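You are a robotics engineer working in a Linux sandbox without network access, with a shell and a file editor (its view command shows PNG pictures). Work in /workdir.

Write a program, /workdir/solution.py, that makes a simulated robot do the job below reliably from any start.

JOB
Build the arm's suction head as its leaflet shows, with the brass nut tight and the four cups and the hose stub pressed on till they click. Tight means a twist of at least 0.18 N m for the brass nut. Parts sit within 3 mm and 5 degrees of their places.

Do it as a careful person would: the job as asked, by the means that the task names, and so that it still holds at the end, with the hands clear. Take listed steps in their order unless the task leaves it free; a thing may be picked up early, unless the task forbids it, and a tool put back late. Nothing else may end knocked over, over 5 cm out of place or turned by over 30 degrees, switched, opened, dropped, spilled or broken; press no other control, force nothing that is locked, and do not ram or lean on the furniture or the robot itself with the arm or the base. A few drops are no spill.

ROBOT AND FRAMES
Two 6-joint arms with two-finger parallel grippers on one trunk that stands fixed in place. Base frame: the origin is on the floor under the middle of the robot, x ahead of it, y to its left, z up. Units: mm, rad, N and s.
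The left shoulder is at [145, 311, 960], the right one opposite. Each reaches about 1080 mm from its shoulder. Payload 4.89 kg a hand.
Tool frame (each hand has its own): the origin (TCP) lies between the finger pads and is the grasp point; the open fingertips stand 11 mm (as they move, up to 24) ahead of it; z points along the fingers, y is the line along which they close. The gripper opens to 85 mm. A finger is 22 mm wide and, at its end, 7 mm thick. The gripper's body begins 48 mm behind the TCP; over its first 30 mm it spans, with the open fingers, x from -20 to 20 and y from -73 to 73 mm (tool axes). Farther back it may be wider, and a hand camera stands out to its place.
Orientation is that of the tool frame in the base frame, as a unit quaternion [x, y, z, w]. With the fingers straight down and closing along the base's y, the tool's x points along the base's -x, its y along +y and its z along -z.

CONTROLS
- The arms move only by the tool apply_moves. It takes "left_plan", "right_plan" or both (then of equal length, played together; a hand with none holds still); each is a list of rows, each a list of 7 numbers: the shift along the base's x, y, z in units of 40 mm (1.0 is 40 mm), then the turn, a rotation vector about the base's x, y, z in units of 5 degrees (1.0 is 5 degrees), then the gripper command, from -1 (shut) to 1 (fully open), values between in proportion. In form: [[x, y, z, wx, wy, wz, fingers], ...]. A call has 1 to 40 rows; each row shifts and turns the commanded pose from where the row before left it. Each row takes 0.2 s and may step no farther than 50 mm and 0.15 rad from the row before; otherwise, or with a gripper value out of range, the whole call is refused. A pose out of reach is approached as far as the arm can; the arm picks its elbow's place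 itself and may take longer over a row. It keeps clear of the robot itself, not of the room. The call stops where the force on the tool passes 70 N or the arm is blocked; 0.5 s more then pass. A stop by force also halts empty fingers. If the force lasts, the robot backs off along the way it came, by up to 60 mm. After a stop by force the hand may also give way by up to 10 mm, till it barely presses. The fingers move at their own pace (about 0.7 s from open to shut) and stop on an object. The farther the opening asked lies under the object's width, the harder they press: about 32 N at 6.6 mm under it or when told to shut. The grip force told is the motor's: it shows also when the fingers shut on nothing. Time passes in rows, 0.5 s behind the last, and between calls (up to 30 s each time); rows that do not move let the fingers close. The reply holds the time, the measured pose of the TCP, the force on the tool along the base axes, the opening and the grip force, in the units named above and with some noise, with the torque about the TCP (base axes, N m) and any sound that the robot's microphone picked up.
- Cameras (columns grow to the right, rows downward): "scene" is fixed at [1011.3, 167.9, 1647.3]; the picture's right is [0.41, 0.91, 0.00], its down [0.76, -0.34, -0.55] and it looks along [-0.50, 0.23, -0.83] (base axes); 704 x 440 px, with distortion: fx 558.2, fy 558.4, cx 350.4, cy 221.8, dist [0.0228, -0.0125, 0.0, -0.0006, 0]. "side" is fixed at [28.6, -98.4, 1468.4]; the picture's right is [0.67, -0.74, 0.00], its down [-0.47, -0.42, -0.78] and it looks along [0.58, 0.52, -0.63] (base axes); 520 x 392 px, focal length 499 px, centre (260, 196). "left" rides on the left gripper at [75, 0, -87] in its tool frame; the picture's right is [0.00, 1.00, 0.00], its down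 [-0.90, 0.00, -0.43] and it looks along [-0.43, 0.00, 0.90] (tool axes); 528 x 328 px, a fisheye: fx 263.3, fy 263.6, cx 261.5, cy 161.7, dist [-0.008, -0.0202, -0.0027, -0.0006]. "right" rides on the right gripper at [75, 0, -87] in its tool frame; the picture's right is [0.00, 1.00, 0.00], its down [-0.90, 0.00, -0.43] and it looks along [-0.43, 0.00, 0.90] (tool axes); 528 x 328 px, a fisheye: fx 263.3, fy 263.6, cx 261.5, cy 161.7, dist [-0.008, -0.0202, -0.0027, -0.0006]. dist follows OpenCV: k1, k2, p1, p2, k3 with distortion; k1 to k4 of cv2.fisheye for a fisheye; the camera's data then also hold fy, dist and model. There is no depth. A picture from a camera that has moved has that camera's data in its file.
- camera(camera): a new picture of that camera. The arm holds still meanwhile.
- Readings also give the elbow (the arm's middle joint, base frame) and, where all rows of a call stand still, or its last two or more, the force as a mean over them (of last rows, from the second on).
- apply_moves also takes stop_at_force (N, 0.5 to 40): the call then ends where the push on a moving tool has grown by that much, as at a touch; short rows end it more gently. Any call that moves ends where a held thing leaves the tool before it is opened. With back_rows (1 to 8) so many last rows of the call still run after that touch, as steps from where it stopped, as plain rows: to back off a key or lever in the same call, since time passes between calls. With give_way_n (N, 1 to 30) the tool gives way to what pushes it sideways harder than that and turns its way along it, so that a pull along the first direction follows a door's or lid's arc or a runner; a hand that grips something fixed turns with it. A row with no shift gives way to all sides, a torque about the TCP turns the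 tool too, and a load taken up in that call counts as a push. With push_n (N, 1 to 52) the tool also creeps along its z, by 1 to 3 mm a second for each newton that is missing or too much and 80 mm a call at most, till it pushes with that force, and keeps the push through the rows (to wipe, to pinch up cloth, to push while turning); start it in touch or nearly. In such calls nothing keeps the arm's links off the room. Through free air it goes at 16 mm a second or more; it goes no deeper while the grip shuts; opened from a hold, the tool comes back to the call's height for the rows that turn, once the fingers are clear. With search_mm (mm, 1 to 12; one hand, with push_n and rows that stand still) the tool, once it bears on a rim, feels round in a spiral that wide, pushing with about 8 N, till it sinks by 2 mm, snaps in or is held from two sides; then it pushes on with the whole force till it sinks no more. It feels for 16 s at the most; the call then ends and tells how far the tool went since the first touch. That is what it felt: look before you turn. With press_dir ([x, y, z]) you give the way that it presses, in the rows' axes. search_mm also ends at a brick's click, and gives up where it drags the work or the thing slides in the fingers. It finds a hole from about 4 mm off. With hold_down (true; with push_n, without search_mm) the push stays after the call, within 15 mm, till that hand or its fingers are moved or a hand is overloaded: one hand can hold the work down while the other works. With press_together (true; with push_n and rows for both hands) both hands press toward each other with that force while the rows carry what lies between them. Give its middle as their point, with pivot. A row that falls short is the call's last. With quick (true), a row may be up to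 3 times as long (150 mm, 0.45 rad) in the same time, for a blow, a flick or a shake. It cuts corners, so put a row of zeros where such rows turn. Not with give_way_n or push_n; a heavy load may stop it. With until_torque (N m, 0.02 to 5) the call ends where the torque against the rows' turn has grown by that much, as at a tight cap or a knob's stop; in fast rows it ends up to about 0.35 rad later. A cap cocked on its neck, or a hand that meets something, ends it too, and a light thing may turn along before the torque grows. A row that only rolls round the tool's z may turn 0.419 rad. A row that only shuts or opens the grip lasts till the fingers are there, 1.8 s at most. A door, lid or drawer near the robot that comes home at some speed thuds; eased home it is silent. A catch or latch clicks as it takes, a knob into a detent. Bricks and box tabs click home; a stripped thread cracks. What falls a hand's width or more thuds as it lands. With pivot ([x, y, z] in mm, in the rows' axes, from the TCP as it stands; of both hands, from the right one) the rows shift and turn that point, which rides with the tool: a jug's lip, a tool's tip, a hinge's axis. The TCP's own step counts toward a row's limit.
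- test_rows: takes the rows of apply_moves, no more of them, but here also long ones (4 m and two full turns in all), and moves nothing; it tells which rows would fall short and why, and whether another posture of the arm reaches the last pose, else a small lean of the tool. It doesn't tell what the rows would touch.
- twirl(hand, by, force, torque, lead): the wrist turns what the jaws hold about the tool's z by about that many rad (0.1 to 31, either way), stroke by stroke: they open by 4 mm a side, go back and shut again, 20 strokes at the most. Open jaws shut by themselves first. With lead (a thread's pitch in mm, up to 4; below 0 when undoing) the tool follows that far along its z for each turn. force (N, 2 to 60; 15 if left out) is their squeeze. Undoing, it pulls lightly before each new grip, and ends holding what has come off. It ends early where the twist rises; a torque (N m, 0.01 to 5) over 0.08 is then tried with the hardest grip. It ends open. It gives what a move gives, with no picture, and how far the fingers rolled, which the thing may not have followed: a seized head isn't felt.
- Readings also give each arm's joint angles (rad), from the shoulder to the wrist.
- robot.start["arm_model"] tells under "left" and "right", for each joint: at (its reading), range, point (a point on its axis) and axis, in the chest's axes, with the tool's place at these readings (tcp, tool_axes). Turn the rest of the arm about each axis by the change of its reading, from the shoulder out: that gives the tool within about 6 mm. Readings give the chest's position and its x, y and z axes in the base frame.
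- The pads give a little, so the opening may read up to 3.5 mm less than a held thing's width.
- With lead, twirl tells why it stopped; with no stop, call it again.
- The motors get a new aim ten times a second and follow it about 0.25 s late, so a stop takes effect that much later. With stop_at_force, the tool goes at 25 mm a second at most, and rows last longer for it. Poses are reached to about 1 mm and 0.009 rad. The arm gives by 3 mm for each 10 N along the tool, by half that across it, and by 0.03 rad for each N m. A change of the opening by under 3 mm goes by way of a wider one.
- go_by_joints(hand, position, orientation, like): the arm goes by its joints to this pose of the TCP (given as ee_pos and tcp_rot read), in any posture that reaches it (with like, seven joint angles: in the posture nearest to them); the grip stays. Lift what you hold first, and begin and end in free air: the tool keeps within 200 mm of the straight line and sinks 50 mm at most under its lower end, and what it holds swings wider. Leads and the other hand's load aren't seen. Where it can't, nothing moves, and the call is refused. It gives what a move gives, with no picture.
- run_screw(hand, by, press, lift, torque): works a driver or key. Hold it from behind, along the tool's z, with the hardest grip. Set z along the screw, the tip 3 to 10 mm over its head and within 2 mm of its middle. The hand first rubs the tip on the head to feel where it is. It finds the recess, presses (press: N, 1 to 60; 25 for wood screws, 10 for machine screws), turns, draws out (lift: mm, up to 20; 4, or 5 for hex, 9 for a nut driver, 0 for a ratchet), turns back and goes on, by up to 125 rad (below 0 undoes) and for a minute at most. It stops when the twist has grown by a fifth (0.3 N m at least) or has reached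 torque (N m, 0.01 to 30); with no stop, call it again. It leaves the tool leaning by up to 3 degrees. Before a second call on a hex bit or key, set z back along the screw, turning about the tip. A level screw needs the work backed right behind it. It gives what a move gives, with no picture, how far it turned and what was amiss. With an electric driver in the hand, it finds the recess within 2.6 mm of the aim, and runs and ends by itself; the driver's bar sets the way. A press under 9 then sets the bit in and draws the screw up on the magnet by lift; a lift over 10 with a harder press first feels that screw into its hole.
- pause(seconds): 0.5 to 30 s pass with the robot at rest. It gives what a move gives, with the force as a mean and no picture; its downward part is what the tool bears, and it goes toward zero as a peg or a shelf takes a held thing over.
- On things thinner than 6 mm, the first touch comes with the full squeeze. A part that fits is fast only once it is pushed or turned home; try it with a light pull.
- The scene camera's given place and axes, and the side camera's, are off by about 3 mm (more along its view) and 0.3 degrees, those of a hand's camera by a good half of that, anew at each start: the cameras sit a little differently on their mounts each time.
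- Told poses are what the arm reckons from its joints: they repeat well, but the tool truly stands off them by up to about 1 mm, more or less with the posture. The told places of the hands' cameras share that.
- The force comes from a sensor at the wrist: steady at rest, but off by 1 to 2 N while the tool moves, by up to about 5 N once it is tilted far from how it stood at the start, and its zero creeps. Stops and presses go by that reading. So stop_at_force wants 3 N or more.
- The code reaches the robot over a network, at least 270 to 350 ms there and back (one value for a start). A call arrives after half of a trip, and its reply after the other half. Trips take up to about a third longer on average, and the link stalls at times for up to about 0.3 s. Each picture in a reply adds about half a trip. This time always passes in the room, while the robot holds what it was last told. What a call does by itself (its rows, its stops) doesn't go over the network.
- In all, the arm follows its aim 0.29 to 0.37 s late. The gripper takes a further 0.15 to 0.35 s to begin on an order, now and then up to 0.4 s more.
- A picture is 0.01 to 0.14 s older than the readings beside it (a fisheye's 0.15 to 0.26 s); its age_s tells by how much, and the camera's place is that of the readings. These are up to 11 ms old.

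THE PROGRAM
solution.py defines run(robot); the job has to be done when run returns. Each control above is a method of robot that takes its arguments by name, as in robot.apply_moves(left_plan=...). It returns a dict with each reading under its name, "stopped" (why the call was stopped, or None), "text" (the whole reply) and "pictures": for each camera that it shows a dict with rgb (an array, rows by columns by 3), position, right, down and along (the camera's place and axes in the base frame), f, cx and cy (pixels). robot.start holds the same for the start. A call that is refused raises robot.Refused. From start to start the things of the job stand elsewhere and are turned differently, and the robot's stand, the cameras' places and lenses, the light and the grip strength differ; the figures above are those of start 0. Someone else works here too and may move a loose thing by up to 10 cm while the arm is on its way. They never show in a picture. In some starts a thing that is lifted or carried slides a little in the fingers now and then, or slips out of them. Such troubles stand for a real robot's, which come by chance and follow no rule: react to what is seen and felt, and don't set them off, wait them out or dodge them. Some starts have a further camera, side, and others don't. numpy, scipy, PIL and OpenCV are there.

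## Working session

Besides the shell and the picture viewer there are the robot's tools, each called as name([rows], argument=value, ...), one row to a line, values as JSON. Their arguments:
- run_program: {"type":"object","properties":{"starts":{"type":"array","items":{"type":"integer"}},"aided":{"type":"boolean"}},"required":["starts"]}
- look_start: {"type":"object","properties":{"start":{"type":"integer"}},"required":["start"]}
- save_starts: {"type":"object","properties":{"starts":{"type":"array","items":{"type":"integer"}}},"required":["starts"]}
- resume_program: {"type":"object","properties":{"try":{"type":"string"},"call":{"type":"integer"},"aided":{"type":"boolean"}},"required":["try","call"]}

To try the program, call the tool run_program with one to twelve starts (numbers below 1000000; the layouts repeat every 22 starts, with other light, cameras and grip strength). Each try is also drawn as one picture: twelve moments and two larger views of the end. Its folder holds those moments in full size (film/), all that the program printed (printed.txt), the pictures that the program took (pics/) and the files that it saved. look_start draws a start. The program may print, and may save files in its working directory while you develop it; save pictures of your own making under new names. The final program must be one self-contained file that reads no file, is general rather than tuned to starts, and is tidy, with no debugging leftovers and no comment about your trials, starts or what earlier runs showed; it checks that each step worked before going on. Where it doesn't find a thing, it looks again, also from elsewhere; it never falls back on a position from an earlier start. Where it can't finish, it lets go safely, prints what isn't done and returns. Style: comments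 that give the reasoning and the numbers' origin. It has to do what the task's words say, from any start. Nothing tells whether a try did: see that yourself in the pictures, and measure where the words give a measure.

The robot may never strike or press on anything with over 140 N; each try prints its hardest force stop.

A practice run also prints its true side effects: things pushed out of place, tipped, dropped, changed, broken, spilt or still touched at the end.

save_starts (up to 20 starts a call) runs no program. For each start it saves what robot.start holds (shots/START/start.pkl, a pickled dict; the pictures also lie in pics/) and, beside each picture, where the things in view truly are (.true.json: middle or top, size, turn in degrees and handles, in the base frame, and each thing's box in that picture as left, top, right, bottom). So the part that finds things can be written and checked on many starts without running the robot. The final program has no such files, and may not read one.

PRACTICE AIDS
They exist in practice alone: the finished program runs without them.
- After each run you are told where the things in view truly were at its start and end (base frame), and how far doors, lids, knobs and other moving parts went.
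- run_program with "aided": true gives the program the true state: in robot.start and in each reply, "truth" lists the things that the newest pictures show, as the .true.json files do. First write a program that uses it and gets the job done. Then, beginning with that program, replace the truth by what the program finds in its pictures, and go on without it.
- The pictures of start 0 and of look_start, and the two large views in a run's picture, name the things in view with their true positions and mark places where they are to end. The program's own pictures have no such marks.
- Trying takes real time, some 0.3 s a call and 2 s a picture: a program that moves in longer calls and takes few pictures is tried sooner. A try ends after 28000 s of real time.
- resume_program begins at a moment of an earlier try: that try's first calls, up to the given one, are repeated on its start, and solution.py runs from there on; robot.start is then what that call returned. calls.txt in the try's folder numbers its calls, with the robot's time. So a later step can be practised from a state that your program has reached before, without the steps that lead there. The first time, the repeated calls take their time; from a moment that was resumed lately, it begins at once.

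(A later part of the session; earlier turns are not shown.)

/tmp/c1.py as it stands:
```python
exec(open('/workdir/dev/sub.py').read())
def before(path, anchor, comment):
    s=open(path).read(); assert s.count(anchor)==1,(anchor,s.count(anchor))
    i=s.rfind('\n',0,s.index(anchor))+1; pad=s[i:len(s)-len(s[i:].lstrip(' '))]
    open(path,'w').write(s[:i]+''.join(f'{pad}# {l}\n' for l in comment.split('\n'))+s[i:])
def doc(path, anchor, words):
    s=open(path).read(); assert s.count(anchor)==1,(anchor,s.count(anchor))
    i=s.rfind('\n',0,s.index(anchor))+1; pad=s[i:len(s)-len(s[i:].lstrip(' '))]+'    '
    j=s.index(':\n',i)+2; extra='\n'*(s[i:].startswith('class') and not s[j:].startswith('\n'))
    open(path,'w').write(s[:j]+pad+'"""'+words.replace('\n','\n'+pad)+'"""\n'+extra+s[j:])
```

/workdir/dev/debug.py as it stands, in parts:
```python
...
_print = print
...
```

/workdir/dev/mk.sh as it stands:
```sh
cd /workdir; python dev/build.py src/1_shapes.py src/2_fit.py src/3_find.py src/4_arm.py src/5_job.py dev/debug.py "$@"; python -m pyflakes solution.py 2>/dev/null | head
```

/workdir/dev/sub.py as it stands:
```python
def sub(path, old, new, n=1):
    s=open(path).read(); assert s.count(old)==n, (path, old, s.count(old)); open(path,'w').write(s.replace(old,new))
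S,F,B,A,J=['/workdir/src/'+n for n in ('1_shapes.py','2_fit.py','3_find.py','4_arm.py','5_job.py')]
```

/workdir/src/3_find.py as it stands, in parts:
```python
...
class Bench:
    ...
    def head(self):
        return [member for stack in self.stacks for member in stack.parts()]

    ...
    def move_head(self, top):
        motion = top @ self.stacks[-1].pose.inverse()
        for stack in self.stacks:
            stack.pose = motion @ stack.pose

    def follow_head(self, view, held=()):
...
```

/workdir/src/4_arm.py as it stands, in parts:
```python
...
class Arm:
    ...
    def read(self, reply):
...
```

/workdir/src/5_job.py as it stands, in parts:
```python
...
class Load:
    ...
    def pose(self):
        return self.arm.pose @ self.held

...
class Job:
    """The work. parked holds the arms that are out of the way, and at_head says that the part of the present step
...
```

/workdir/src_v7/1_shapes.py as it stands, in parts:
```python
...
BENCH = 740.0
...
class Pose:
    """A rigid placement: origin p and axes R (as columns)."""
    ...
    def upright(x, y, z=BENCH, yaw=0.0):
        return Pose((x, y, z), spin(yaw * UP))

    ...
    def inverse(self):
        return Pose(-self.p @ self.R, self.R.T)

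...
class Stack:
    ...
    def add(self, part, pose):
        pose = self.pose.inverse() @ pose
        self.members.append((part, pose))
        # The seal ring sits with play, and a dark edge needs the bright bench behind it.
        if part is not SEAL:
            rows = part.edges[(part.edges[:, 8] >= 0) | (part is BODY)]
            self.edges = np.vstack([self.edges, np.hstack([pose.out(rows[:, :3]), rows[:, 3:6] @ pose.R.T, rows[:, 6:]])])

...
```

run_program(starts=[3,7,25,28], aided=true)

```text
start 3: the program ran to its end; ended at 889 s after 388 calls; force stops 0; side effects: ctl driver red was pushed out of place; picture: runs/057_start3/film.png
truly, at the start (base frame, mm): head body middle [791.0, -62.0, 787.0], turned 22.0 degrees; impeller middle [734.0, 48.0, 754.0], turned 83.0 degrees; pleated filter middle [800.0, 147.0, 752.0], turned 30.0 degrees; seal ring middle [568.0, 85.0, 744.0], turned -131.0 degrees; filter cover middle [520.0, -15.0, 754.0], turned 86.0 degrees; nozzle cross middle [676.0, 222.0, 750.0], turned -158.0 degrees; light ring middle [994.0, -4.0, 745.0], turned -126.0 degrees; brass nut middle [770.0, -222.0, 747.0], turned -127.0 degrees; suction cup middle [663.0, 20.0, 754.0], turned 147.0 degrees; suction cup middle [626.0, 130.0, 754.0], turned -70.0 degrees; suction cup middle [647.0, -188.0, 754.0], turned 29.0 degrees; suction cup middle [943.0, -87.0, 754.0], turned 150.0 degrees; hose stub middle [884.0, -134.0, 764.0], turned -24.0 degrees; yellow heat sink middle [891.0, -258.0, 748.0], turned -45.0 degrees; blue driver module middle [932.0, -299.0, 751.0], turned -45.0 degrees; red heat sink middle [942.0, -207.0, 748.0], turned -45.0 degrees
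truly, at the end (base frame, mm): head body middle [789.0, -63.0, 787.0], turned 23.0 degrees; impeller middle [776.0, -68.0, 764.0], turned 94.0 degrees; pleated filter middle [777.0, -68.0, 790.0], turned -38.0 degrees; seal ring middle [777.0, -68.0, 774.0], turned -147.0 degrees; filter cover middle [777.0, -69.0, 792.0], turned 92.0 degrees; nozzle cross middle [777.0, -68.0, 816.0], turned -150.0 degrees; light ring middle [777.0, -67.0, 819.0], turned -30.0 degrees; brass nut middle [1072.0, -228.0, 754.0], turned 120.0 degrees; suction cup middle [663.0, 20.0, 754.0], turned 147.0 degrees; suction cup middle [626.0, 130.0, 754.0], turned -70.0 degrees; suction cup middle [647.0, -188.0, 754.0], turned 29.0 degrees; suction cup middle [943.0, -87.0, 754.0], turned 150.0 degrees; hose stub middle [830.0, -46.0, 774.0], turned -30.0 degrees
  again: the hose stub is no longer where it was seen.
  drop ose stub 64 [(106, 752, 96)]
  again: the right arm was stopped in row 9 (right hand): the held thing left the tool; the commanded pose is 
  drop er cover 62 [(194, 754, 0)]
  drop rass nut 35 []
  shift [ -0. -62.]
  again: the brass nut could not be found.
  shift [-3. 60.]
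  again: the fingers do not get down to the brass nut.
  again: the fingers do not get down to the brass nut.
  again: the fingers do not get down to the brass nut.
Giving up: the fingers do not get down to the brass nut. Not done: brass nut, suction cup, suction cup, suctio

start 7: the program ran to its end; ended at 490 s after 213 calls; force stops 0; side effects: none; picture: runs/057_start7/film.png
truly, at the start (base frame, mm): head body middle [661.0, 449.0, 787.0], turned -138.0 degrees; impeller middle [633.0, 176.0, 754.0], turned -34.0 degrees; pleated filter middle [867.0, 431.0, 752.0], turned -82.0 degrees; seal ring middle [656.0, 255.0, 744.0], turned 84.0 degrees; filter cover middle [420.0, 219.0, 754.0], turned 0.0 degrees; nozzle cross middle [475.0, 521.0, 750.0], turned -15.0 degrees; light ring middle [827.0, 351.0, 745.0], turned 15.0 degrees; brass nut middle [546.0, 360.0, 747.0], turned 47.0 degrees; suction cup middle [803.0, 460.0, 754.0], turned -170.0 degrees; suction cup middle [405.0, 412.0, 754.0], turned 129.0 degrees; suction cup middle [585.0, 296.0, 754.0], turned 6.0 degrees; suction cup middle [642.0, 317.0, 754.0], turned 178.0 degrees; hose stub middle [723.0, 283.0, 764.0], turned 19.0 degrees; suction head leaflet middle [614.0, 699.0, 873.0], turned 0.0 degrees
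truly, at the end (base frame, mm): head body middle [660.0, 448.0, 787.0], turned -138.0 degrees; impeller middle [670.0, 457.0, 764.0], turned -16.0 degrees; pleated filter middle [670.0, 457.0, 790.0], turned -85.0 degrees; seal ring middle [670.0, 457.0, 774.0], turned 110.0 degrees; filter cover middle [670.0, 457.0, 792.0], turned 159.0 degrees; nozzle cross middle [732.0, 541.0, 750.0], turned -99.0 degrees; light ring middle [827.0, 351.0, 745.0], turned 15.0 degrees; brass nut middle [546.0, 360.0, 747.0], turned 47.0 degrees; suction cup middle [803.0, 460.0, 754.0], turned -170.0 degrees; suction cup middle [405.0, 412.0, 754.0], turned 129.0 degrees; suction cup middle [585.0, 296.0, 754.0], turned 6.0 degrees; suction cup middle [642.0, 317.0, 754.0], turned 178.0 degrees; hose stub middle [627.0, 419.0, 774.0], turned 16.0 degrees; suction head leaflet middle [614.0, 699.0, 873.0], turned 0.0 degrees
  drop er cover 36 [(96, 754, 180)]
  again: the left arm falls short.
  drop le cross 50 [(104, 750, 180)]
  again: the fingers do not get down to the nozzle cross.
  again: the fingers do not get down to the nozzle cross.
  again: the fingers do not get down to the nozzle cross.
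  again: the fingers do not get down to the nozzle cross.
Giving up: the fingers do not get down to the nozzle cross. Not done: nozzle cross, light ring, brass nut, suc

start 25: the program ran to its end; ended at 1579 s after 568 calls; force stops 0; side effects: none; picture: runs/057_start25/film.png
truly, at the start (base frame, mm): head body middle [791.0, -62.0, 787.0], turned 22.0 degrees; impeller middle [734.0, 48.0, 754.0], turned 83.0 degrees; pleated filter middle [800.0, 147.0, 752.0], turned 31.0 degrees; seal ring middle [568.0, 85.0, 744.0], turned -131.0 degrees; filter cover middle [520.0, -15.0, 754.0], turned 86.0 degrees; nozzle cross middle [675.0, 222.0, 750.0], turned -158.0 degrees; light ring middle [994.0, -4.0, 745.0], turned -126.0 degrees; brass nut middle [770.0, -222.0, 747.0], turned -127.0 degrees; suction cup middle [663.0, 20.0, 754.0], turned 147.0 degrees; suction cup middle [626.0, 130.0, 754.0], turned -70.0 degrees; suction cup middle [647.0, -188.0, 754.0], turned 29.0 degrees; suction cup middle [943.0, -87.0, 754.0], turned 150.0 degrees; hose stub middle [884.0, -134.0, 764.0], turned -24.0 degrees; yellow heat sink middle [891.0, -257.0, 748.0], turned -45.0 degrees
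truly, at the end (base frame, mm): head body middle [791.0, -61.0, 787.0], turned 22.0 degrees; impeller middle [778.0, -66.0, 764.0], turned 58.0 degrees; pleated filter middle [779.0, -67.0, 790.0], turned -44.0 degrees; seal ring middle [778.0, -66.0, 774.0], turned -115.0 degrees; filter cover middle [779.0, -67.0, 792.0], turned 94.0 degrees; nozzle cross middle [567.0, -30.0, 750.0], turned 180.0 degrees; light ring middle [994.0, -4.0, 745.0], turned -126.0 degrees; brass nut middle [770.0, -222.0, 747.0], turned -127.0 degrees; suction cup middle [663.0, 20.0, 754.0], turned 147.0 degrees; suction cup middle [626.0, 130.0, 754.0], turned -70.0 degrees; suction cup middle [647.0, -188.0, 754.0], turned 29.0 degrees; suction cup middle [943.0, -87.0, 754.0], turned 150.0 degrees; hose stub middle [832.0, -45.0, 774.0], turned 51.0 degrees
  drop impeller 68 [(67, 754, 0)]
  drop eal ring 67 [(91, 744, 0)]
  drop er cover 51 [(80, 768, 90)]
  again: the right arm was stopped in row 10 (right hand): the held thing left the tool; the commanded pose is
  again: the nozzle cross could not be lined up.
  again: the right arm was stopped in row 8 (right hand): the held thing left the tool; the commanded pose is 
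  shift [-0. -0.]
  again: the nozzle cross could not be found.
  shift [-0. -0.]
  again: the nozzle cross could not be found.
  shift [0. 0.]
Giving up: the nozzle cross could not be found. Not done: nozzle cross, light ring, brass nut, suction cup, su

start 28: the program ran to its end; ended at 1078 s after 534 calls; force stops 0; side effects: none; picture: runs/057_start28/film.png
truly, at the start (base frame, mm): head body middle [825.0, -64.0, 787.0], turned -45.0 degrees; impeller middle [876.0, -253.0, 754.0], turned -18.0 degrees; pleated filter middle [971.0, -39.0, 752.0], turned 178.0 degrees; seal ring middle [527.0, -101.0, 744.0], turned 130.0 degrees; filter cover middle [708.0, -24.0, 754.0], turned 111.0 degrees; nozzle cross middle [763.0, 133.0, 750.0], turned -42.0 degrees; light ring middle [786.0, -178.0, 745.0], turned -135.0 degrees; brass nut middle [607.0, -154.0, 747.0], turned -88.0 degrees; suction cup middle [949.0, -110.0, 754.0], turned 141.0 degrees; suction cup middle [628.0, 14.0, 754.0], turned -95.0 degrees; suction cup middle [889.0, 35.0, 754.0], turned 132.0 degrees; suction cup middle [852.0, 79.0, 754.0], turned -6.0 degrees; hose stub middle [907.0, -179.0, 764.0], turned 159.0 degrees; suction head leaflet middle [995.0, 195.0, 873.0], turned -45.0 degrees
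truly, at the end (base frame, mm): head body middle [771.0, -73.0, 787.0], turned 151.0 degrees; impeller middle [782.0, -80.0, 764.0], turned -175.0 degrees; pleated filter middle [782.0, -80.0, 790.0], turned 66.0 degrees; seal ring middle [783.0, -79.0, 774.0], turned -49.0 degrees; filter cover middle [783.0, -79.0, 792.0], turned -61.0 degrees; nozzle cross middle [783.0, -79.0, 816.0], turned 151.0 degrees; light ring middle [783.0, -79.0, 819.0], turned 1.0 degrees; brass nut middle [782.0, -79.0, 833.0], turned 121.0 degrees; suction cup middle [745.0, -59.0, 828.0], turned -116.0 degrees; suction cup middle [820.0, -100.0, 828.0], turned -147.0 degrees; suction cup middle [762.0, -117.0, 828.0], turned -56.0 degrees; suction cup middle [803.0, -42.0, 828.0], turned -101.0 degrees; hose stub middle [732.0, -52.0, 774.0], turned -2.0 degrees
  again: the pictures of the head body do not agree.
  drop ose stub 68 [(129, 752, 96)]
  drop tion cup 41 [(169, 754, 0), (99, 750, 88), (158, 754, 0), (173, 754, 0)]
  drop tion cup 63 [(138, 750, 88), (158, 754, 0)]
The suction head is built.
```

```bash
cd /workdir; n=$(grep -n "===== nozzle" runs/057_start25/log.txt | cut -d: -f1); sed -n "$n,+135p" runs/057_start25/log.txt | cut -c1-170 | grep -v "placed\|    head"; grep -n "SHIFT" -A8 runs/057_start25/log.txt | cut -c1-170 | head -24
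```

```text
    ===== nozzle cross
    plan nozzle cross right 15.0 room 15.0 distance 896.82
#187 t=389 r n=13  p=[678.2, 228.8, 879.7] y=-36 F=[1.4, -0.3, 1.0] T=-0.04 w=40.4 
#188 shot 71 right 
    seen nozzle cross 0 0.85 [675.89 222.32 740.  ] yaw 22.0 tilt 0.0 share 0.90/216
    seen nozzle cross 0 0.3 [675.89 222.32 740.  ] yaw 22.0 tilt 0.0 share 0.90/216
#189 t=393 r n=4  p=[677.2, 220.8, 795.6] y=-36 F=[0.9, -0.2, 1.2] T=-0.02 w=40.4 
#190 shot 72 right 
    close [675.64 222.9  740.  ] yaw 21.9 tilt 0.0 share 0.84/183
#191 t=395 r n=3 {'stop_at_force': 5} p=[676.6, 221.3, 775.8] y=-36 F=[2.1, 0.3, 1.1] T=-0.04 w=40.4 
#192 t=397 r n=2  p=[676.6, 221.3, 775.8] y=-36 F=[1.8, -0.1, 1.5] T=-0.04 w=24.0 
#193 shot 73 right 
    gripped [675.58 222.37 740.  ] yaw 22.2 tilt 0.0 share 0.77/145
    set down [545.  63. 776.] lean 15.31 room 15.0
#194 t=401 r n=12  p=[543.9, 62.2, 819.3] y=-60 F=[1.8, 0.4, 0.0] T=-0.09 w=24.0 
#195 shot 74 right ['nozzle cross [543.0, 63.0, 793.0] 178.0 t1']
    snapshot 0 0.61
    held [543.21  63.86 783.26] yaw -1.4 tilt 0.6 share 0.72/143 [-0.11 -0.06  0.  ]
#196 t=405 r n=7 {'stop_at_force': 5} p=[544.2, 62.0, 775.7] y=-60 F=[1.3, -0.2, 1.6] T=-0.05 w=24.0 stopped in row 7 (right hand): the force on the tool changed by as mu
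    touched at [543.4828342   63.66666941 739.65885974] height -0.84 tilt 0.6
#197 t=407 r n=2  p=[544.1, 62.0, 775.7] y=-60 F=[1.1, -0.3, 1.1] T=-0.05 w=32.0 
#198 t=409 r n=6  p=[544.3, 62.3, 881.5] y=-60 F=[1.1, 0.4, 0.0] T=-0.08 w=32.0 
    plan nozzle cross right 0.0 room 15.0 distance 683.7
#199 t=411 r n=5  p=[543.5, 63.5, 881.9] y=-69 F=[1.0, -0.5, 0.6] T=-0.05 w=40.0 
#200 shot 75 right 
    seen nozzle cross 0 0.88 [543.59  63.2  740.  ] yaw 88.5 tilt 0.0 share 0.91/231
    seen nozzle cross 0 0.3 [543.59  63.21 740.  ] yaw -1.5 tilt 0.0 share 0.91/231
#201 t=415 r n=4  p=[543.4, 62.6, 792.8] y=-69 F=[1.3, -0.1, 0.8] T=0.0 w=40.0 
#202 shot 76 right 
    close [543.5   63.92 740.  ] yaw -1.5 tilt 0.0 share 0.79/193
#203 t=417 r n=3 {'stop_at_force': 5} p=[542.7, 63.4, 774.0] y=-69 F=[1.6, -0.2, 0.7] T=0.0 w=40.0 
#204 t=419 r n=2  p=[543.2, 62.9, 774.2] y=-69 F=[1.5, -0.1, 0.8] T=-0.01 w=23.6 
#205 shot 77 right 
    gripped [543.06  63.71 740.  ] yaw -1.4 tilt 0.0 share 0.75/154
    room 10.63
#206 t=422 r n=17  p=[630.9, 15.4, 878.3] y=-93 F=[1.0, 0.2, 0.5] T=-0.01 w=0.0 stopped in row 10 (right hand): the held thing left the tool
    PRINT Trying again: the right arm was stopped in row 10 (right hand): the held thing left the tool; the commanded pose is now the measured one.
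#207 t=424 r n=2  p=[629.7, 15.5, 877.5] y=-92 F=[1.3, -0.4, 0.6] T=-0.03 w=32.0 
#208 t=426 r n=3  p=[629.7, 15.5, 877.5] y=-92 F=[1.1, -0.6, 0.3] T=-0.02 w=32.0 
#209 t=428 r n=3  p=[629.7, 15.5, 877.5] y=-92 F=[1.3, -0.4, 0.5] T=-0.03 w=32.0 
#210 shot 78 right 
#211 t=433 r n=13  p=[808.1, -57.6, 929.5] y=-163 F=[0.8, 0.0, 0.4] T=-0.04 w=32.0 
#212 shot 79 right 
#213 t=439 r n=17  p=[759.8, -43.7, 929.9] y=-49 F=[1.8, 0.2, 1.0] T=-0.02 w=32.0 
#214 shot 80 right 
#215 t=448 r n=31  p=[774.0, -95.9, 929.9] y=82 F=[1.0, 1.0, 0.1] T=-0.03 w=32.0 
#216 shot 81 right 
    plan nozzle cross right 0.0 room 13.32 distance 718.61
#217 t=454 r n=19  p=[631.4, 14.7, 879.3] y=-161 F=[1.1, -0.1, 0.9] T=-0.02 w=40.0 
#218 shot 82 right 
    seen nozzle cross 0 0.88 [572.64  44.73 740.  ] yaw 84.3 tilt 0.0 share 0.94/231
    plan nozzle cross right 0.0 room 15.0 distance 691.87
#219 t=457 r n=4  p=[573.1, 45.1, 879.3] y=-163 F=[0.9, -0.1, -0.1] T=-0.05 w=40.0 
#220 shot 83 right 
    seen nozzle cross 0 0.87 [572.64  44.92 740.  ] yaw 84.3 tilt 0.0 share 0.90/231
    seen nozzle cross 0 0.3 [572.64  44.92 740.  ] yaw 84.3 tilt 0.0 share 0.90/231
#221 t=461 r n=4  p=[572.0, 43.9, 793.5] y=-163 F=[0.4, -0.4, 0.9] T=-0.02 w=40.0 
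#222 shot 84 right 
    close [572.93  45.26 740.  ] yaw 84.2 tilt 0.0 share 0.84/196
#223 t=463 r n=3 {'stop_at_force': 5} p=[573.6, 45.0, 774.1] y=-163 F=[0.7, 0.0, 1.1] T=-0.04 w=40.0 
#224 t=465 r n=2  p=[573.6, 45.0, 774.1] y=-163 F=[1.0, 0.1, 1.6] T=-0.04 w=23.6 
#225 shot 85 right 
    gripped [572.98  45.63 740.  ] yaw 84.3 tilt 0.0 share 0.72/156
    room 11.84
#226 t=470 r n=16  p=[780.7, -66.1, 888.3] y=-133 F=[0.7, -0.2, 0.0] T=-0.01 w=23.6 
#227 shot 86 right ['nozzle cross [780.0, -66.0, 864.0] -156.0 t0']
    snapshot 0 0.48
    held [780.11 -65.78 854.43] yaw 113.7 tilt 0.2 share 0.63/155 [0.01 0.08 0.  ]
#228 t=473 r n=4 {'stop_at_force': 8} p=[780.0, -67.7, 876.8] y=-133 F=[1.1, -0.2, 0.7] T=0.0 w=23.6 
#229 shot 87 right ['nozzle cross [779.0, -68.0, 853.0] -156.0 t0']
    snapshot 0 0.46
    held [779.63 -66.99 842.45] yaw 113.4 tilt 0.2 share 0.67/154 [ 0.18  0.29 -0.  ]
#230 t=476 r n=8  p=[807.8, -60.2, 930.0] y=-164 F=[0.9, 0.4, -0.7] T=-0.03 w=23.6 
#231 shot 88 right ['nozzle cross [807.0, -60.0, 906.0] 174.0 t0']
    find head [779.14445341 -67.86762851 740.00003174] [789.12 -53.64 740.  ] yaw -135.7 tilt 24.4 share 0.38/86
    find head [761.14445341 -65.86762851 740.        ] [778.85 -66.46 740.  ] yaw 22.3 tilt 0.0 share 0.87/147
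    room 12.23
#232 t=486 r n=7  p=[778.7, -67.3, 889.2] y=-133 F=[1.1, 0.2, -0.1] T=-0.02 w=23.6 
#233 shot 89 right ['nozzle cross [778.0, -68.0, 865.0] -155.0 t0']
    snapshot 0 0.47
    held [778.65 -66.81 855.26] yaw 114.0 tilt 0.1 share 0.69/154 [0.02 0.01 0.  ]
#234 t=489 r n=7  p=[807.9, -57.4, 929.7] y=-163 F=[0.5, -0.3, -0.3] T=-0.03 w=23.6 
#235 shot 90 right ['nozzle cross [807.0, -58.0, 906.0] 174.0 t0']
    find head [778.84687489 -66.46030159 740.        ] [788.75 -72.44 740.  ] yaw 167.0 tilt 34.0 share 0.27/92
    find head [760.84687489 -64.46030159 740.        ] [778.78 -66.46 740.  ] yaw 22.3 tilt 0.0 share 0.90/157
    room 12.77
#236 t=498 r n=7  p=[778.9, -67.9, 889.4] y=-133 F=[0.4, 0.1, 0.6] T=-0.03 w=23.6 
#237 shot 91 right ['nozzle cross [778.0, -68.0, 865.0] -156.0 t0']
    snapshot 0 0.46
    held [778.36 -67.06 855.03] yaw 113.9 tilt 0.1 share 0.66/140 [-0.15  0.04  0.  ]
#238 t=501 r n=7  p=[807.6, -58.5, 930.0] y=-163 F=[1.0, 0.1, -0.3] T=-0.02 w=23.6 
#239 shot 92 right ['nozzle cross [807.0, -59.0, 906.0] 174.0 t0']
    find head [778.78192867 -66.46400037 740.        ] [778.78 -66.46 740.  ] yaw 21.8 tilt 46.6 share 0.00/0
    find head [760.78192867 -64.46400037 740.        ] [778.93 -66.58 740.  ] yaw 22.4 tilt 0.0 share 0.87/151
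    room 15.0
#240 t=509 r n=7  p=[779.3, -67.2, 889.2] y=-134 F=[1.3, -0.1, 0.0] T=-0.01 w=23.6 
#241 shot 93 right ['nozzle cross [779.0, -67.0, 865.0] -156.0 t0']
    snapshot 0 0.47
    held [779.07 -66.8  855.05] yaw 113.9 tilt 0.0 share 0.83/109 [-0.14 -0.49  0.  ]
#242 t=512 r n=7  p=[807.6, -58.8, 930.2] y=-163 F=[0.4, -0.2, -0.5] T=0.0 w=23.6 
#243 shot 94 right ['nozzle cross [807.0, -59.0, 906.0] 174.0 t1']
    find head [778.93155988 -66.57927001 740.        ] [778.93 -66.58 740.  ] yaw 21.5 tilt 61.8 share 0.00/0
    find head [760.93155988 -64.57927001 740.        ] [778.82 -66.6  740.  ] yaw 22.3 tilt 0.0 share 0.91/150
    PRINT Trying again: the nozzle cross could not be lined up.
#244 t=521 r n=3  p=[807.5, -58.8, 930.1] y=-163 F=[0.5, -0.3, -0.1] T=-0.01 w=23.6 
    set down [568. -32. 774.] lean 0.01 room 15.0
#245 t=525 r n=15  p=[568.2, -32.5, 817.4] y=-165 F=[1.5, -0.3, 0.5] T=-0.02 w=23.6 
#246 shot 95 right ['nozzle cross [567.0, -33.0, 793.0] 172.0 t0']
    snapshot 0 0.61
    held [567.97 -31.57 782.96] yaw 82.0 tilt 0.3 share 0.68/155 [ 0.46  0.36 -0.  ]
#247 t=528 r n=7 {'stop_at_force': 5} p=[569.1, -32.2, 773.8] y=-165 F=[0.8, 0.2, 2.1] T=-0.01 w=23.6 stopped in row 7 (right hand): the force on the tool changed by as m
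    touched at [568.89417542 -31.28505382 739.35640933] height -0.86 tilt 0.23
#248 t=531 r n=2  p=[569.0, -32.2, 773.9] y=-165 F=[1.2, 0.1, 1.2] T=0.0 w=32.0 
#249 t=533 r n=6  p=[568.6, -32.1, 879.5] y=-165 F=[0.9, -0.1, 0.3] T=-0.02 w=32.0 
#250 t=535 r n=3  p=[568.7, -32.1, 879.4] y=-165 F=[1.0, 0.0, 0.4] T=-0.01 w=32.0 
    plan nozzle cross right 0.0 room 15.0 distance 640.34
#251 t=536 r n=3  p=[568.6, -32.2, 879.5] y=-166 F=[1.3, 0.3, 0.2] T=0.0 w=40.0 
#252 shot 96 right 
    seen nozzle cross 0 0.86 [568.27 -32.05 740.  ] yaw 82.8 tilt 0.0 share 0.86/155
579:    SHIFT HEAD None
580-#279 t=641 r n=17  p=[380.5, -479.7, 1059.8] y=145 F=[1.1, 0.2, 0.3] T=-0.05 w=40.0 
581-#280 shot 108 scene 
582-    plan nozzle cross right 0.0 room 15.0 distance 645.63
583-#281 t=648 r n=17  p=[570.0, -25.0, 879.4] y=150 F=[0.7, 0.4, 1.3] T=-0.03 w=40.0 
584-#282 shot 109 right 
585-    seen nozzle cross 0 0.88 [568. -30. 740.] yaw 0.0 tilt 0.0 share 0.00/0
586-    seen nozzle cross 0 0.3 [570. -24. 740.] yaw 0.0 tilt 0.0 share 0.00/0
587-#283 t=652 r n=11  p=[596.1, -11.6, 929.8] y=-154 F=[0.9, -0.5, 0.4] T=-0.05 w=40.0 
--
738:    SHIFT HEAD None
739-#363 t=921 r n=17  p=[380.4, -479.3, 1058.8] y=145 F=[0.9, 0.1, 0.2] T=0.0 w=40.0 
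740-#364 shot 150 scene 
741-    plan nozzle cross right 0.0 room 15.0 distance 644.4
742-#365 t=928 r n=17  p=[569.1, -26.5, 880.5] y=150 F=[0.3, 0.3, 0.5] T=0.0 w=40.0 
743-#366 shot 151 right 
744-    seen nozzle cross 0 0.88 [568. -30. 740.] yaw 0.0 tilt 0.0 share 0.00/0
745-    seen nozzle cross 0 0.3 [570. -26. 740.] yaw 0.0 tilt 0.0 share 0.00/0
746-#367 t=932 r n=11  p=[597.8, -13.4, 929.5] y=-154 F=[-0.1, 0.4, -0.1] T=-0.02 w=40.0 
--
934:    SHIFT HEAD None
935-#467 t=1262 r n=17  p=[380.1, -479.9, 1059.5] y=145 F=[0.5, 0.6, -0.2] T=-0.01 w=40.0 
936-#468 shot 201 scene 
937-    plan nozzle cross right 0.0 room 15.0 distance 644.4
```

View /workdir/runs/057_start25/film.png

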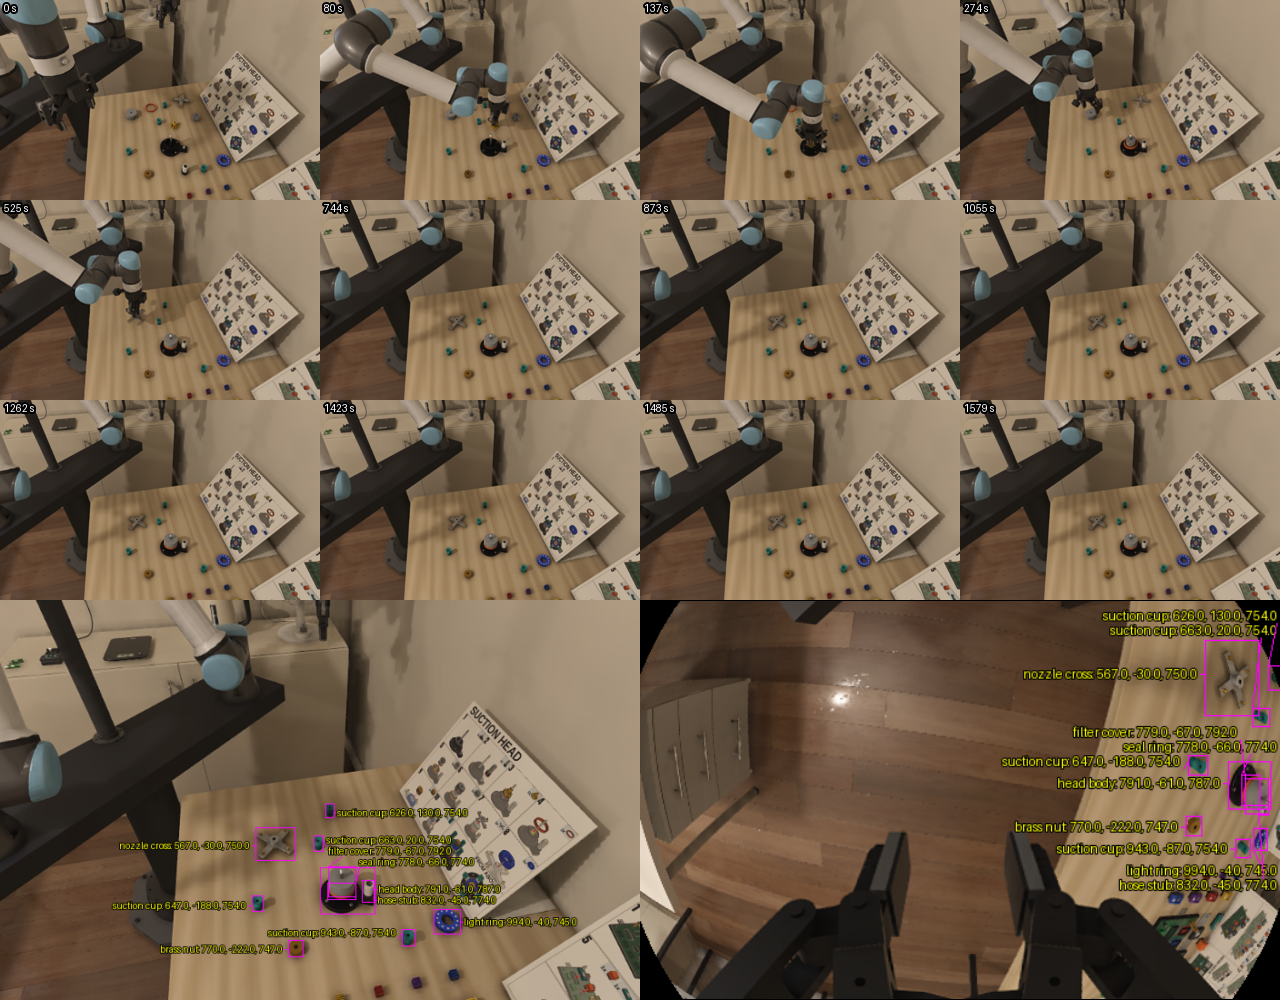

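```bash
cd /workdir; cat > /tmp/c10.py <<'EOF'
exec(open('/tmp/c1.py').read())
sub(B,'''        motion = top @ self.stacks[-1].pose.inverse()
        for stack in self.stacks:
            stack.pose = motion @ stack.pose
''','''        """Notes where the upper stack now is. The one under it has the same axis and has turned with it."""
        turn = top.yaw - self.stacks[-1].pose.yaw
        for stack in self.stacks:
            stack.pose = Pose.upright(*top.p[:2], BENCH, stack.pose.yaw + turn)
''')
EOF
python /tmp/c10.py; grep -n "inverse()" src/*.py | cut -c1-170
cat > dev/shifttest.py <<'EOF'

# practice only: moves the head at some steps, to exercise shift_head
_mount = Job.mount
DONE = set()
def mount(self, part, at):
    key = len(self.bench.head())
    if key in WHEN and key not in DONE and self.builder.name == 'right':
        DONE.add(key); self.shift_head()
    _mount(self, part, at)
Job.mount = mount
WHEN = (2, 5, 8, 11)
_shift = Job.shift_head
def shift_head(self):
    a = self.bench.stacks[0].pose.p; _shift(self); _print('  shift', len(self.bench.head()), (self.bench.stacks[0].pose.p - a).round()[:2])
Job.shift_head = shift_head
EOF
sh dev/mk.sh dev/shifttest.py
```

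```text
src/1_shapes.py:213:        pose = self.pose.inverse() @ pose
src/3_find.py:165:        return (self.pose @ self.rest.pose.inverse()).yaw
src/4_arm.py:169:        view.tool, view.hand = view.told @ CAMERA.inverse(), hand_shape(self.opening)
src/5_job.py:45:        self.held = self.taken = view.tool.inverse() @ thing.pose
src/5_job.py:79:                self.held = view.tool.inverse() @ fit.pose
src/5_job.py:89:            self.held = (view.tool.inverse() @ fit.pose).shifted(-self.bias)
src/5_job.py:514:            _, pose = self.best_pose(arm, [place @ load.held.inverse() for place in turned(seat, turns)], part.width + 8)
src/5_job.py:539:        load.arm.go(load.pose.nudged([*shift, 0, 0, self.skew(load.part, load.pose)]) @ load.held.inverse())
```

run_program(starts=[0,30], aided=true)

```text
start 0: the program ran to its end; ended at 525 s after 273 calls; force stops 0; side effects: none; picture: runs/058_start0/film.png
truly, at the start (base frame, mm): head body middle [522.0, 460.0, 787.0], turned 92.0 degrees; impeller middle [703.0, 461.0, 754.0], turned 33.0 degrees; pleated filter middle [791.0, 464.0, 752.0], turned -141.0 degrees; seal ring middle [413.0, 452.0, 744.0], turned 1.0 degrees; filter cover middle [685.0, 586.0, 754.0], turned 51.0 degrees; nozzle cross middle [316.0, 596.0, 750.0], turned -95.0 degrees; light ring middle [629.0, 352.0, 745.0], turned 165.0 degrees; brass nut middle [787.0, 375.0, 747.0], turned 80.0 degrees; suction cup middle [495.0, 351.0, 754.0], turned 9.0 degrees; suction cup middle [324.0, 381.0, 754.0], turned -80.0 degrees; suction cup middle [758.0, 593.0, 754.0], turned -58.0 degrees; suction cup middle [576.0, 577.0, 754.0], turned -73.0 degrees; hose stub middle [796.0, 663.0, 764.0], turned -29.0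 degrees
truly, at the end (base frame, mm): head body middle [535.0, 459.0, 787.0], turned 57.0 degrees; impeller middle [527.0, 447.0, 764.0], turned 61.0 degrees; pleated filter middle [528.0, 448.0, 790.0], turned -173.0 degrees; seal ring middle [528.0, 448.0, 774.0], turned -33.0 degrees; filter cover middle [528.0, 447.0, 792.0], turned 46.0 degrees; nozzle cross middle [528.0, 448.0, 816.0], turned -122.0 degrees; light ring middle [528.0, 448.0, 819.0], turned 118.0 degrees; brass nut middle [528.0, 448.0, 833.0], turned 59.0 degrees; suction cup middle [491.0, 471.0, 828.0], turned -76.0 degrees; suction cup middle [551.0, 484.0, 828.0], turned -29.0 degrees; suction cup middle [564.0, 425.0, 828.0], turned -142.0 degrees; suction cup middle [505.0, 412.0, 828.0], turned -1.0 degrees; hose stub middle [559.0, 497.0, 774.0], turned -93.0 degrees
The suction head is built.

start 30: the program ran to its end; ended at 666 s after 336 calls; force stops 0; side effects: none; picture: runs/058_start30/film.png
truly, at the start (base frame, mm): head body middle [631.0, -285.0, 787.0], turned -87.0 degrees; impeller middle [731.0, -418.0, 754.0], turned -52.0 degrees; pleated filter middle [657.0, -39.0, 752.0], turned -87.0 degrees; seal ring middle [450.0, -63.0, 744.0], turned -145.0 degrees; filter cover middle [550.0, -5.0, 754.0], turned 117.0 degrees; nozzle cross middle [637.0, 85.0, 750.0], turned -43.0 degrees; light ring middle [854.0, -110.0, 745.0], turned 148.0 degrees; brass nut middle [786.0, -134.0, 747.0], turned 36.0 degrees; suction cup middle [721.0, -85.0, 754.0], turned -112.0 degrees; suction cup middle [593.0, -119.0, 754.0], turned -139.0 degrees; suction cup middle [644.0, -125.0, 754.0], turned 119.0 degrees; suction cup middle [469.0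, -250.0, 754.0], turned 93.0 degrees; hose stub middle [955.0, -198.0, 764.0], turned 109.0 degrees; suction head leaflet middle [840.0, 136.0, 873.0], turned -48.0 degrees
truly, at the end (base frame, mm): head body middle [527.0, -281.0, 787.0], turned 145.0 degrees; impeller middle [538.0, -289.0, 764.0], turned -178.0 degrees; pleated filter middle [538.0, -289.0, 790.0], turned 148.0 degrees; seal ring middle [539.0, -289.0, 774.0], turned 93.0 degrees; filter cover middle [539.0, -288.0, 792.0], turned -11.0 degrees; nozzle cross middle [539.0, -289.0, 816.0], turned 145.0 degrees; light ring middle [538.0, -289.0, 819.0], turned 55.0 degrees; brass nut middle [539.0, -289.0, 833.0], turned -75.0 degrees; suction cup middle [514.0, -324.0, 828.0], turned -27.0 degrees; suction cup middle [563.0, -254.0, 828.0], turned -54.0 degrees; suction cup middle [503.0, -265.0, 828.0], turned 100.0 degrees; suction cup middle [574.0, -314.0, 828.0], turned 125.0 degrees; hose stub middle [491.0, -256.0, 774.0], turned 16.0 degrees
  shift 2 [-47. -38.]
  shift 5 [59.  4.]
  shift 8 [-55. -20.]
  shift 11 [-50.  36.]
The suction head is built.
```

```bash
cd /workdir; ls -l --time-style=full-iso runs/058_start0 runs/058_start30 | cut -c30-120; uptime; ps aux --sort=-%cpu | head -5 | cut -c1-150; grep -n "SHIFT" -A14 runs/058_start30/log.txt | cut -c1-170 | sed -n '1,15p;49,64p'
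```

```text
5961 1970-01-01 00:00:00.000000000 +0000 calls.txt
4096 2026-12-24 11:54:40.779076080 +0000 film
8945 1970-01-01 00:00:00.000000000 +0000 film.png
5176 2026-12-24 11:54:08.416625437 +0000 log.txt
4096 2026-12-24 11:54:03.300579307 +0000 pics
  27 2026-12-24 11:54:03.539074509 +0000 printed.txt
1430 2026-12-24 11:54:08.455074717 +0000 shots.pkl
1531 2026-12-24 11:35:54.161526345 +0000 solution.py



7444 1970-01-01 00:00:00.000000000 +0000 calls.txt
4096 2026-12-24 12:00:26.815090675 +0000 film
5441 1970-01-01 00:00:00.000000000 +0000 film.png
3369 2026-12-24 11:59:51.466030385 +0000 log.txt
2288 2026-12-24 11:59:45.838357089 +0000 pics
 114 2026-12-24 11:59:46.039088955 +0000 printed.txt
4286 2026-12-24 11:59:51.503089186 +0000 shots.pkl
1531 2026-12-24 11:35:52.424946903 +0000 solution.py
 12:00:43 up 18:01,  0 users,  load average: 0.02, 0.03, 0.08
USER       PID %CPU %MEM    VSZ   RSS TTY      STAT START   TIME COMMAND
root      5191  0.4  0.0      0     0 ?        I    Dec23   3:12 [kdamond.0]
root         1  0.3  0.3  67240 14240 ?        S<Ll Dec23   4:18 /process_api --firecracker-init --addr 0.0.0.0:2024 --max-ws-buffer-size 32768 --bloc
root     12468  0.0  0.0      0     0 ?        R    11:51   0:00 [kworker/1:1-virtio_vsock]
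92:    SHIFT HEAD [-70.36138228 -56.17554475   0.        ]
93-#52 t=104 r n=5  p=[629.9, -270.6, 878.8] y=-180 F=[-0.1, -0.2, 0.3] T=0.0 w=15.6 
94-#53 t=106 r n=4 {'stop_at_force': 5} p=[630.2, -271.6, 852.3] y=-180 F=[-0.8, -0.2, 0.7] T=0.02 w=15.6 
95-#54 t=108 r n=2  p=[630.1, -271.5, 852.3] y=-180 F=[-0.5, 0.4, 0.7] T=0.0 w=7.5 
96-#55 t=109 r n=1  p=[630.0, -271.6, 854.9] y=-180 F=[-1.0, -0.2, -3.5] T=-0.01 w=7.5 
97-#56 t=113 r n=12 {'stop_at_force': 6.0} p=[559.9, -327.7, 856.1] y=-180 F=[-0.5, 0.6, -2.6] T=-0.01 w=7.5 
98-#57 t=116 r n=4 {'stop_at_force': 6.0} p=[582.7, -308.8, 856.2] y=-180 F=[-0.6, -0.1, -3.3] T=-0.01 w=7.5 
99-#58 t=117 r n=2 {'stop_at_force': 5} p=[582.9, -308.9, 852.1] y=-180 F=[-0.7, 0.5, -2.1] T=-0.01 w=7.5 stopped in row 2 (right hand): the force on the tool changed by 
100-#59 t=119 r n=2  p=[582.9, -309.0, 852.1] y=-180 F=[-0.6, 0.3, 0.2] T=0.0 w=15.6 
101-#60 t=120 r n=4  p=[583.0, -309.0, 879.9] y=-180 F=[-0.9, 0.3, 0.2] T=-0.01 w=15.6 
102-    plan impeller right 0.0 room 15.0 distance 661.81
103-#61 t=122 r n=6  p=[721.6, -416.0, 879.2] y=180 F=[-0.5, 0.2, -0.1] T=0.0 w=31.5 
104-#62 shot 20 right 
105-    seen impeller 0 0.99 [ 731.16 -418.02  740.  ] yaw -0.0 tilt 0.0 share 0.73/66
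106-    seen impeller 0 0.3 [ 730.86 -418.6   740.  ] yaw 0.0 tilt 0.0 share 0.67/66
537:    SHIFT HEAD [-75.86411164  54.97616416   0.        ]
538-#292 t=589 r n=5  p=[587.1, -325.8, 888.3] y=165 F=[0.1, -0.7, 0.6] T=0.0 w=36.0 
539-#293 t=592 r n=5 {'stop_at_force': 5} p=[587.7, -326.6, 851.7] y=165 F=[0.1, -0.8, 0.9] T=0.02 w=36.0 
540-#294 t=593 r n=2  p=[587.7, -326.4, 851.9] y=165 F=[0.9, 0.2, 1.3] T=0.03 w=28.8 
541-#295 t=595 r n=1  p=[587.5, -326.4, 853.6] y=165 F=[0.5, -0.2, -5.1] T=-0.03 w=28.8 
542-#296 t=599 r n=12 {'stop_at_force': 6.0} p=[512.4, -271.5, 855.4] y=165 F=[0.8, -0.8, -5.0] T=-0.02 w=28.8 
543-#297 t=601 r n=4 {'stop_at_force': 6.0} p=[538.0, -290.0, 856.0] y=165 F=[0.0, -0.4, -5.7] T=0.0 w=28.8 
544-#298 t=603 r n=2 {'stop_at_force': 5} p=[537.7, -290.0, 851.9] y=165 F=[0.3, -0.6, -5.6] T=0.0 w=28.8 stopped in row 2 (right hand): the force on the tool changed by 
545-#299 t=604 r n=2  p=[537.8, -290.0, 852.0] y=165 F=[0.1, -0.5, 0.5] T=0.0 w=36.0 
546-#300 t=606 r n=4  p=[537.2, -289.6, 888.3] y=165 F=[0.0, -1.1, 0.1] T=-0.01 w=36.0 
547-    plan suction cup right 0.0 room 15.0 distance 647.45
548-#301 t=609 r n=7  p=[633.8, -119.1, 887.7] y=165 F=[0.3, -0.9, 0.4] T=-0.01 w=36.0 
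549-#302 shot 80 right 
550-    seen suction cup 0 1.0 [ 644.63 -125.67  740.  ] yaw 0.0 tilt 0.0 share 0.86/70
551-    seen suction cup 0 0.3 [ 636.56 -117.99  740.  ] yaw -0.0 tilt 0.0 share 0.30/69
```

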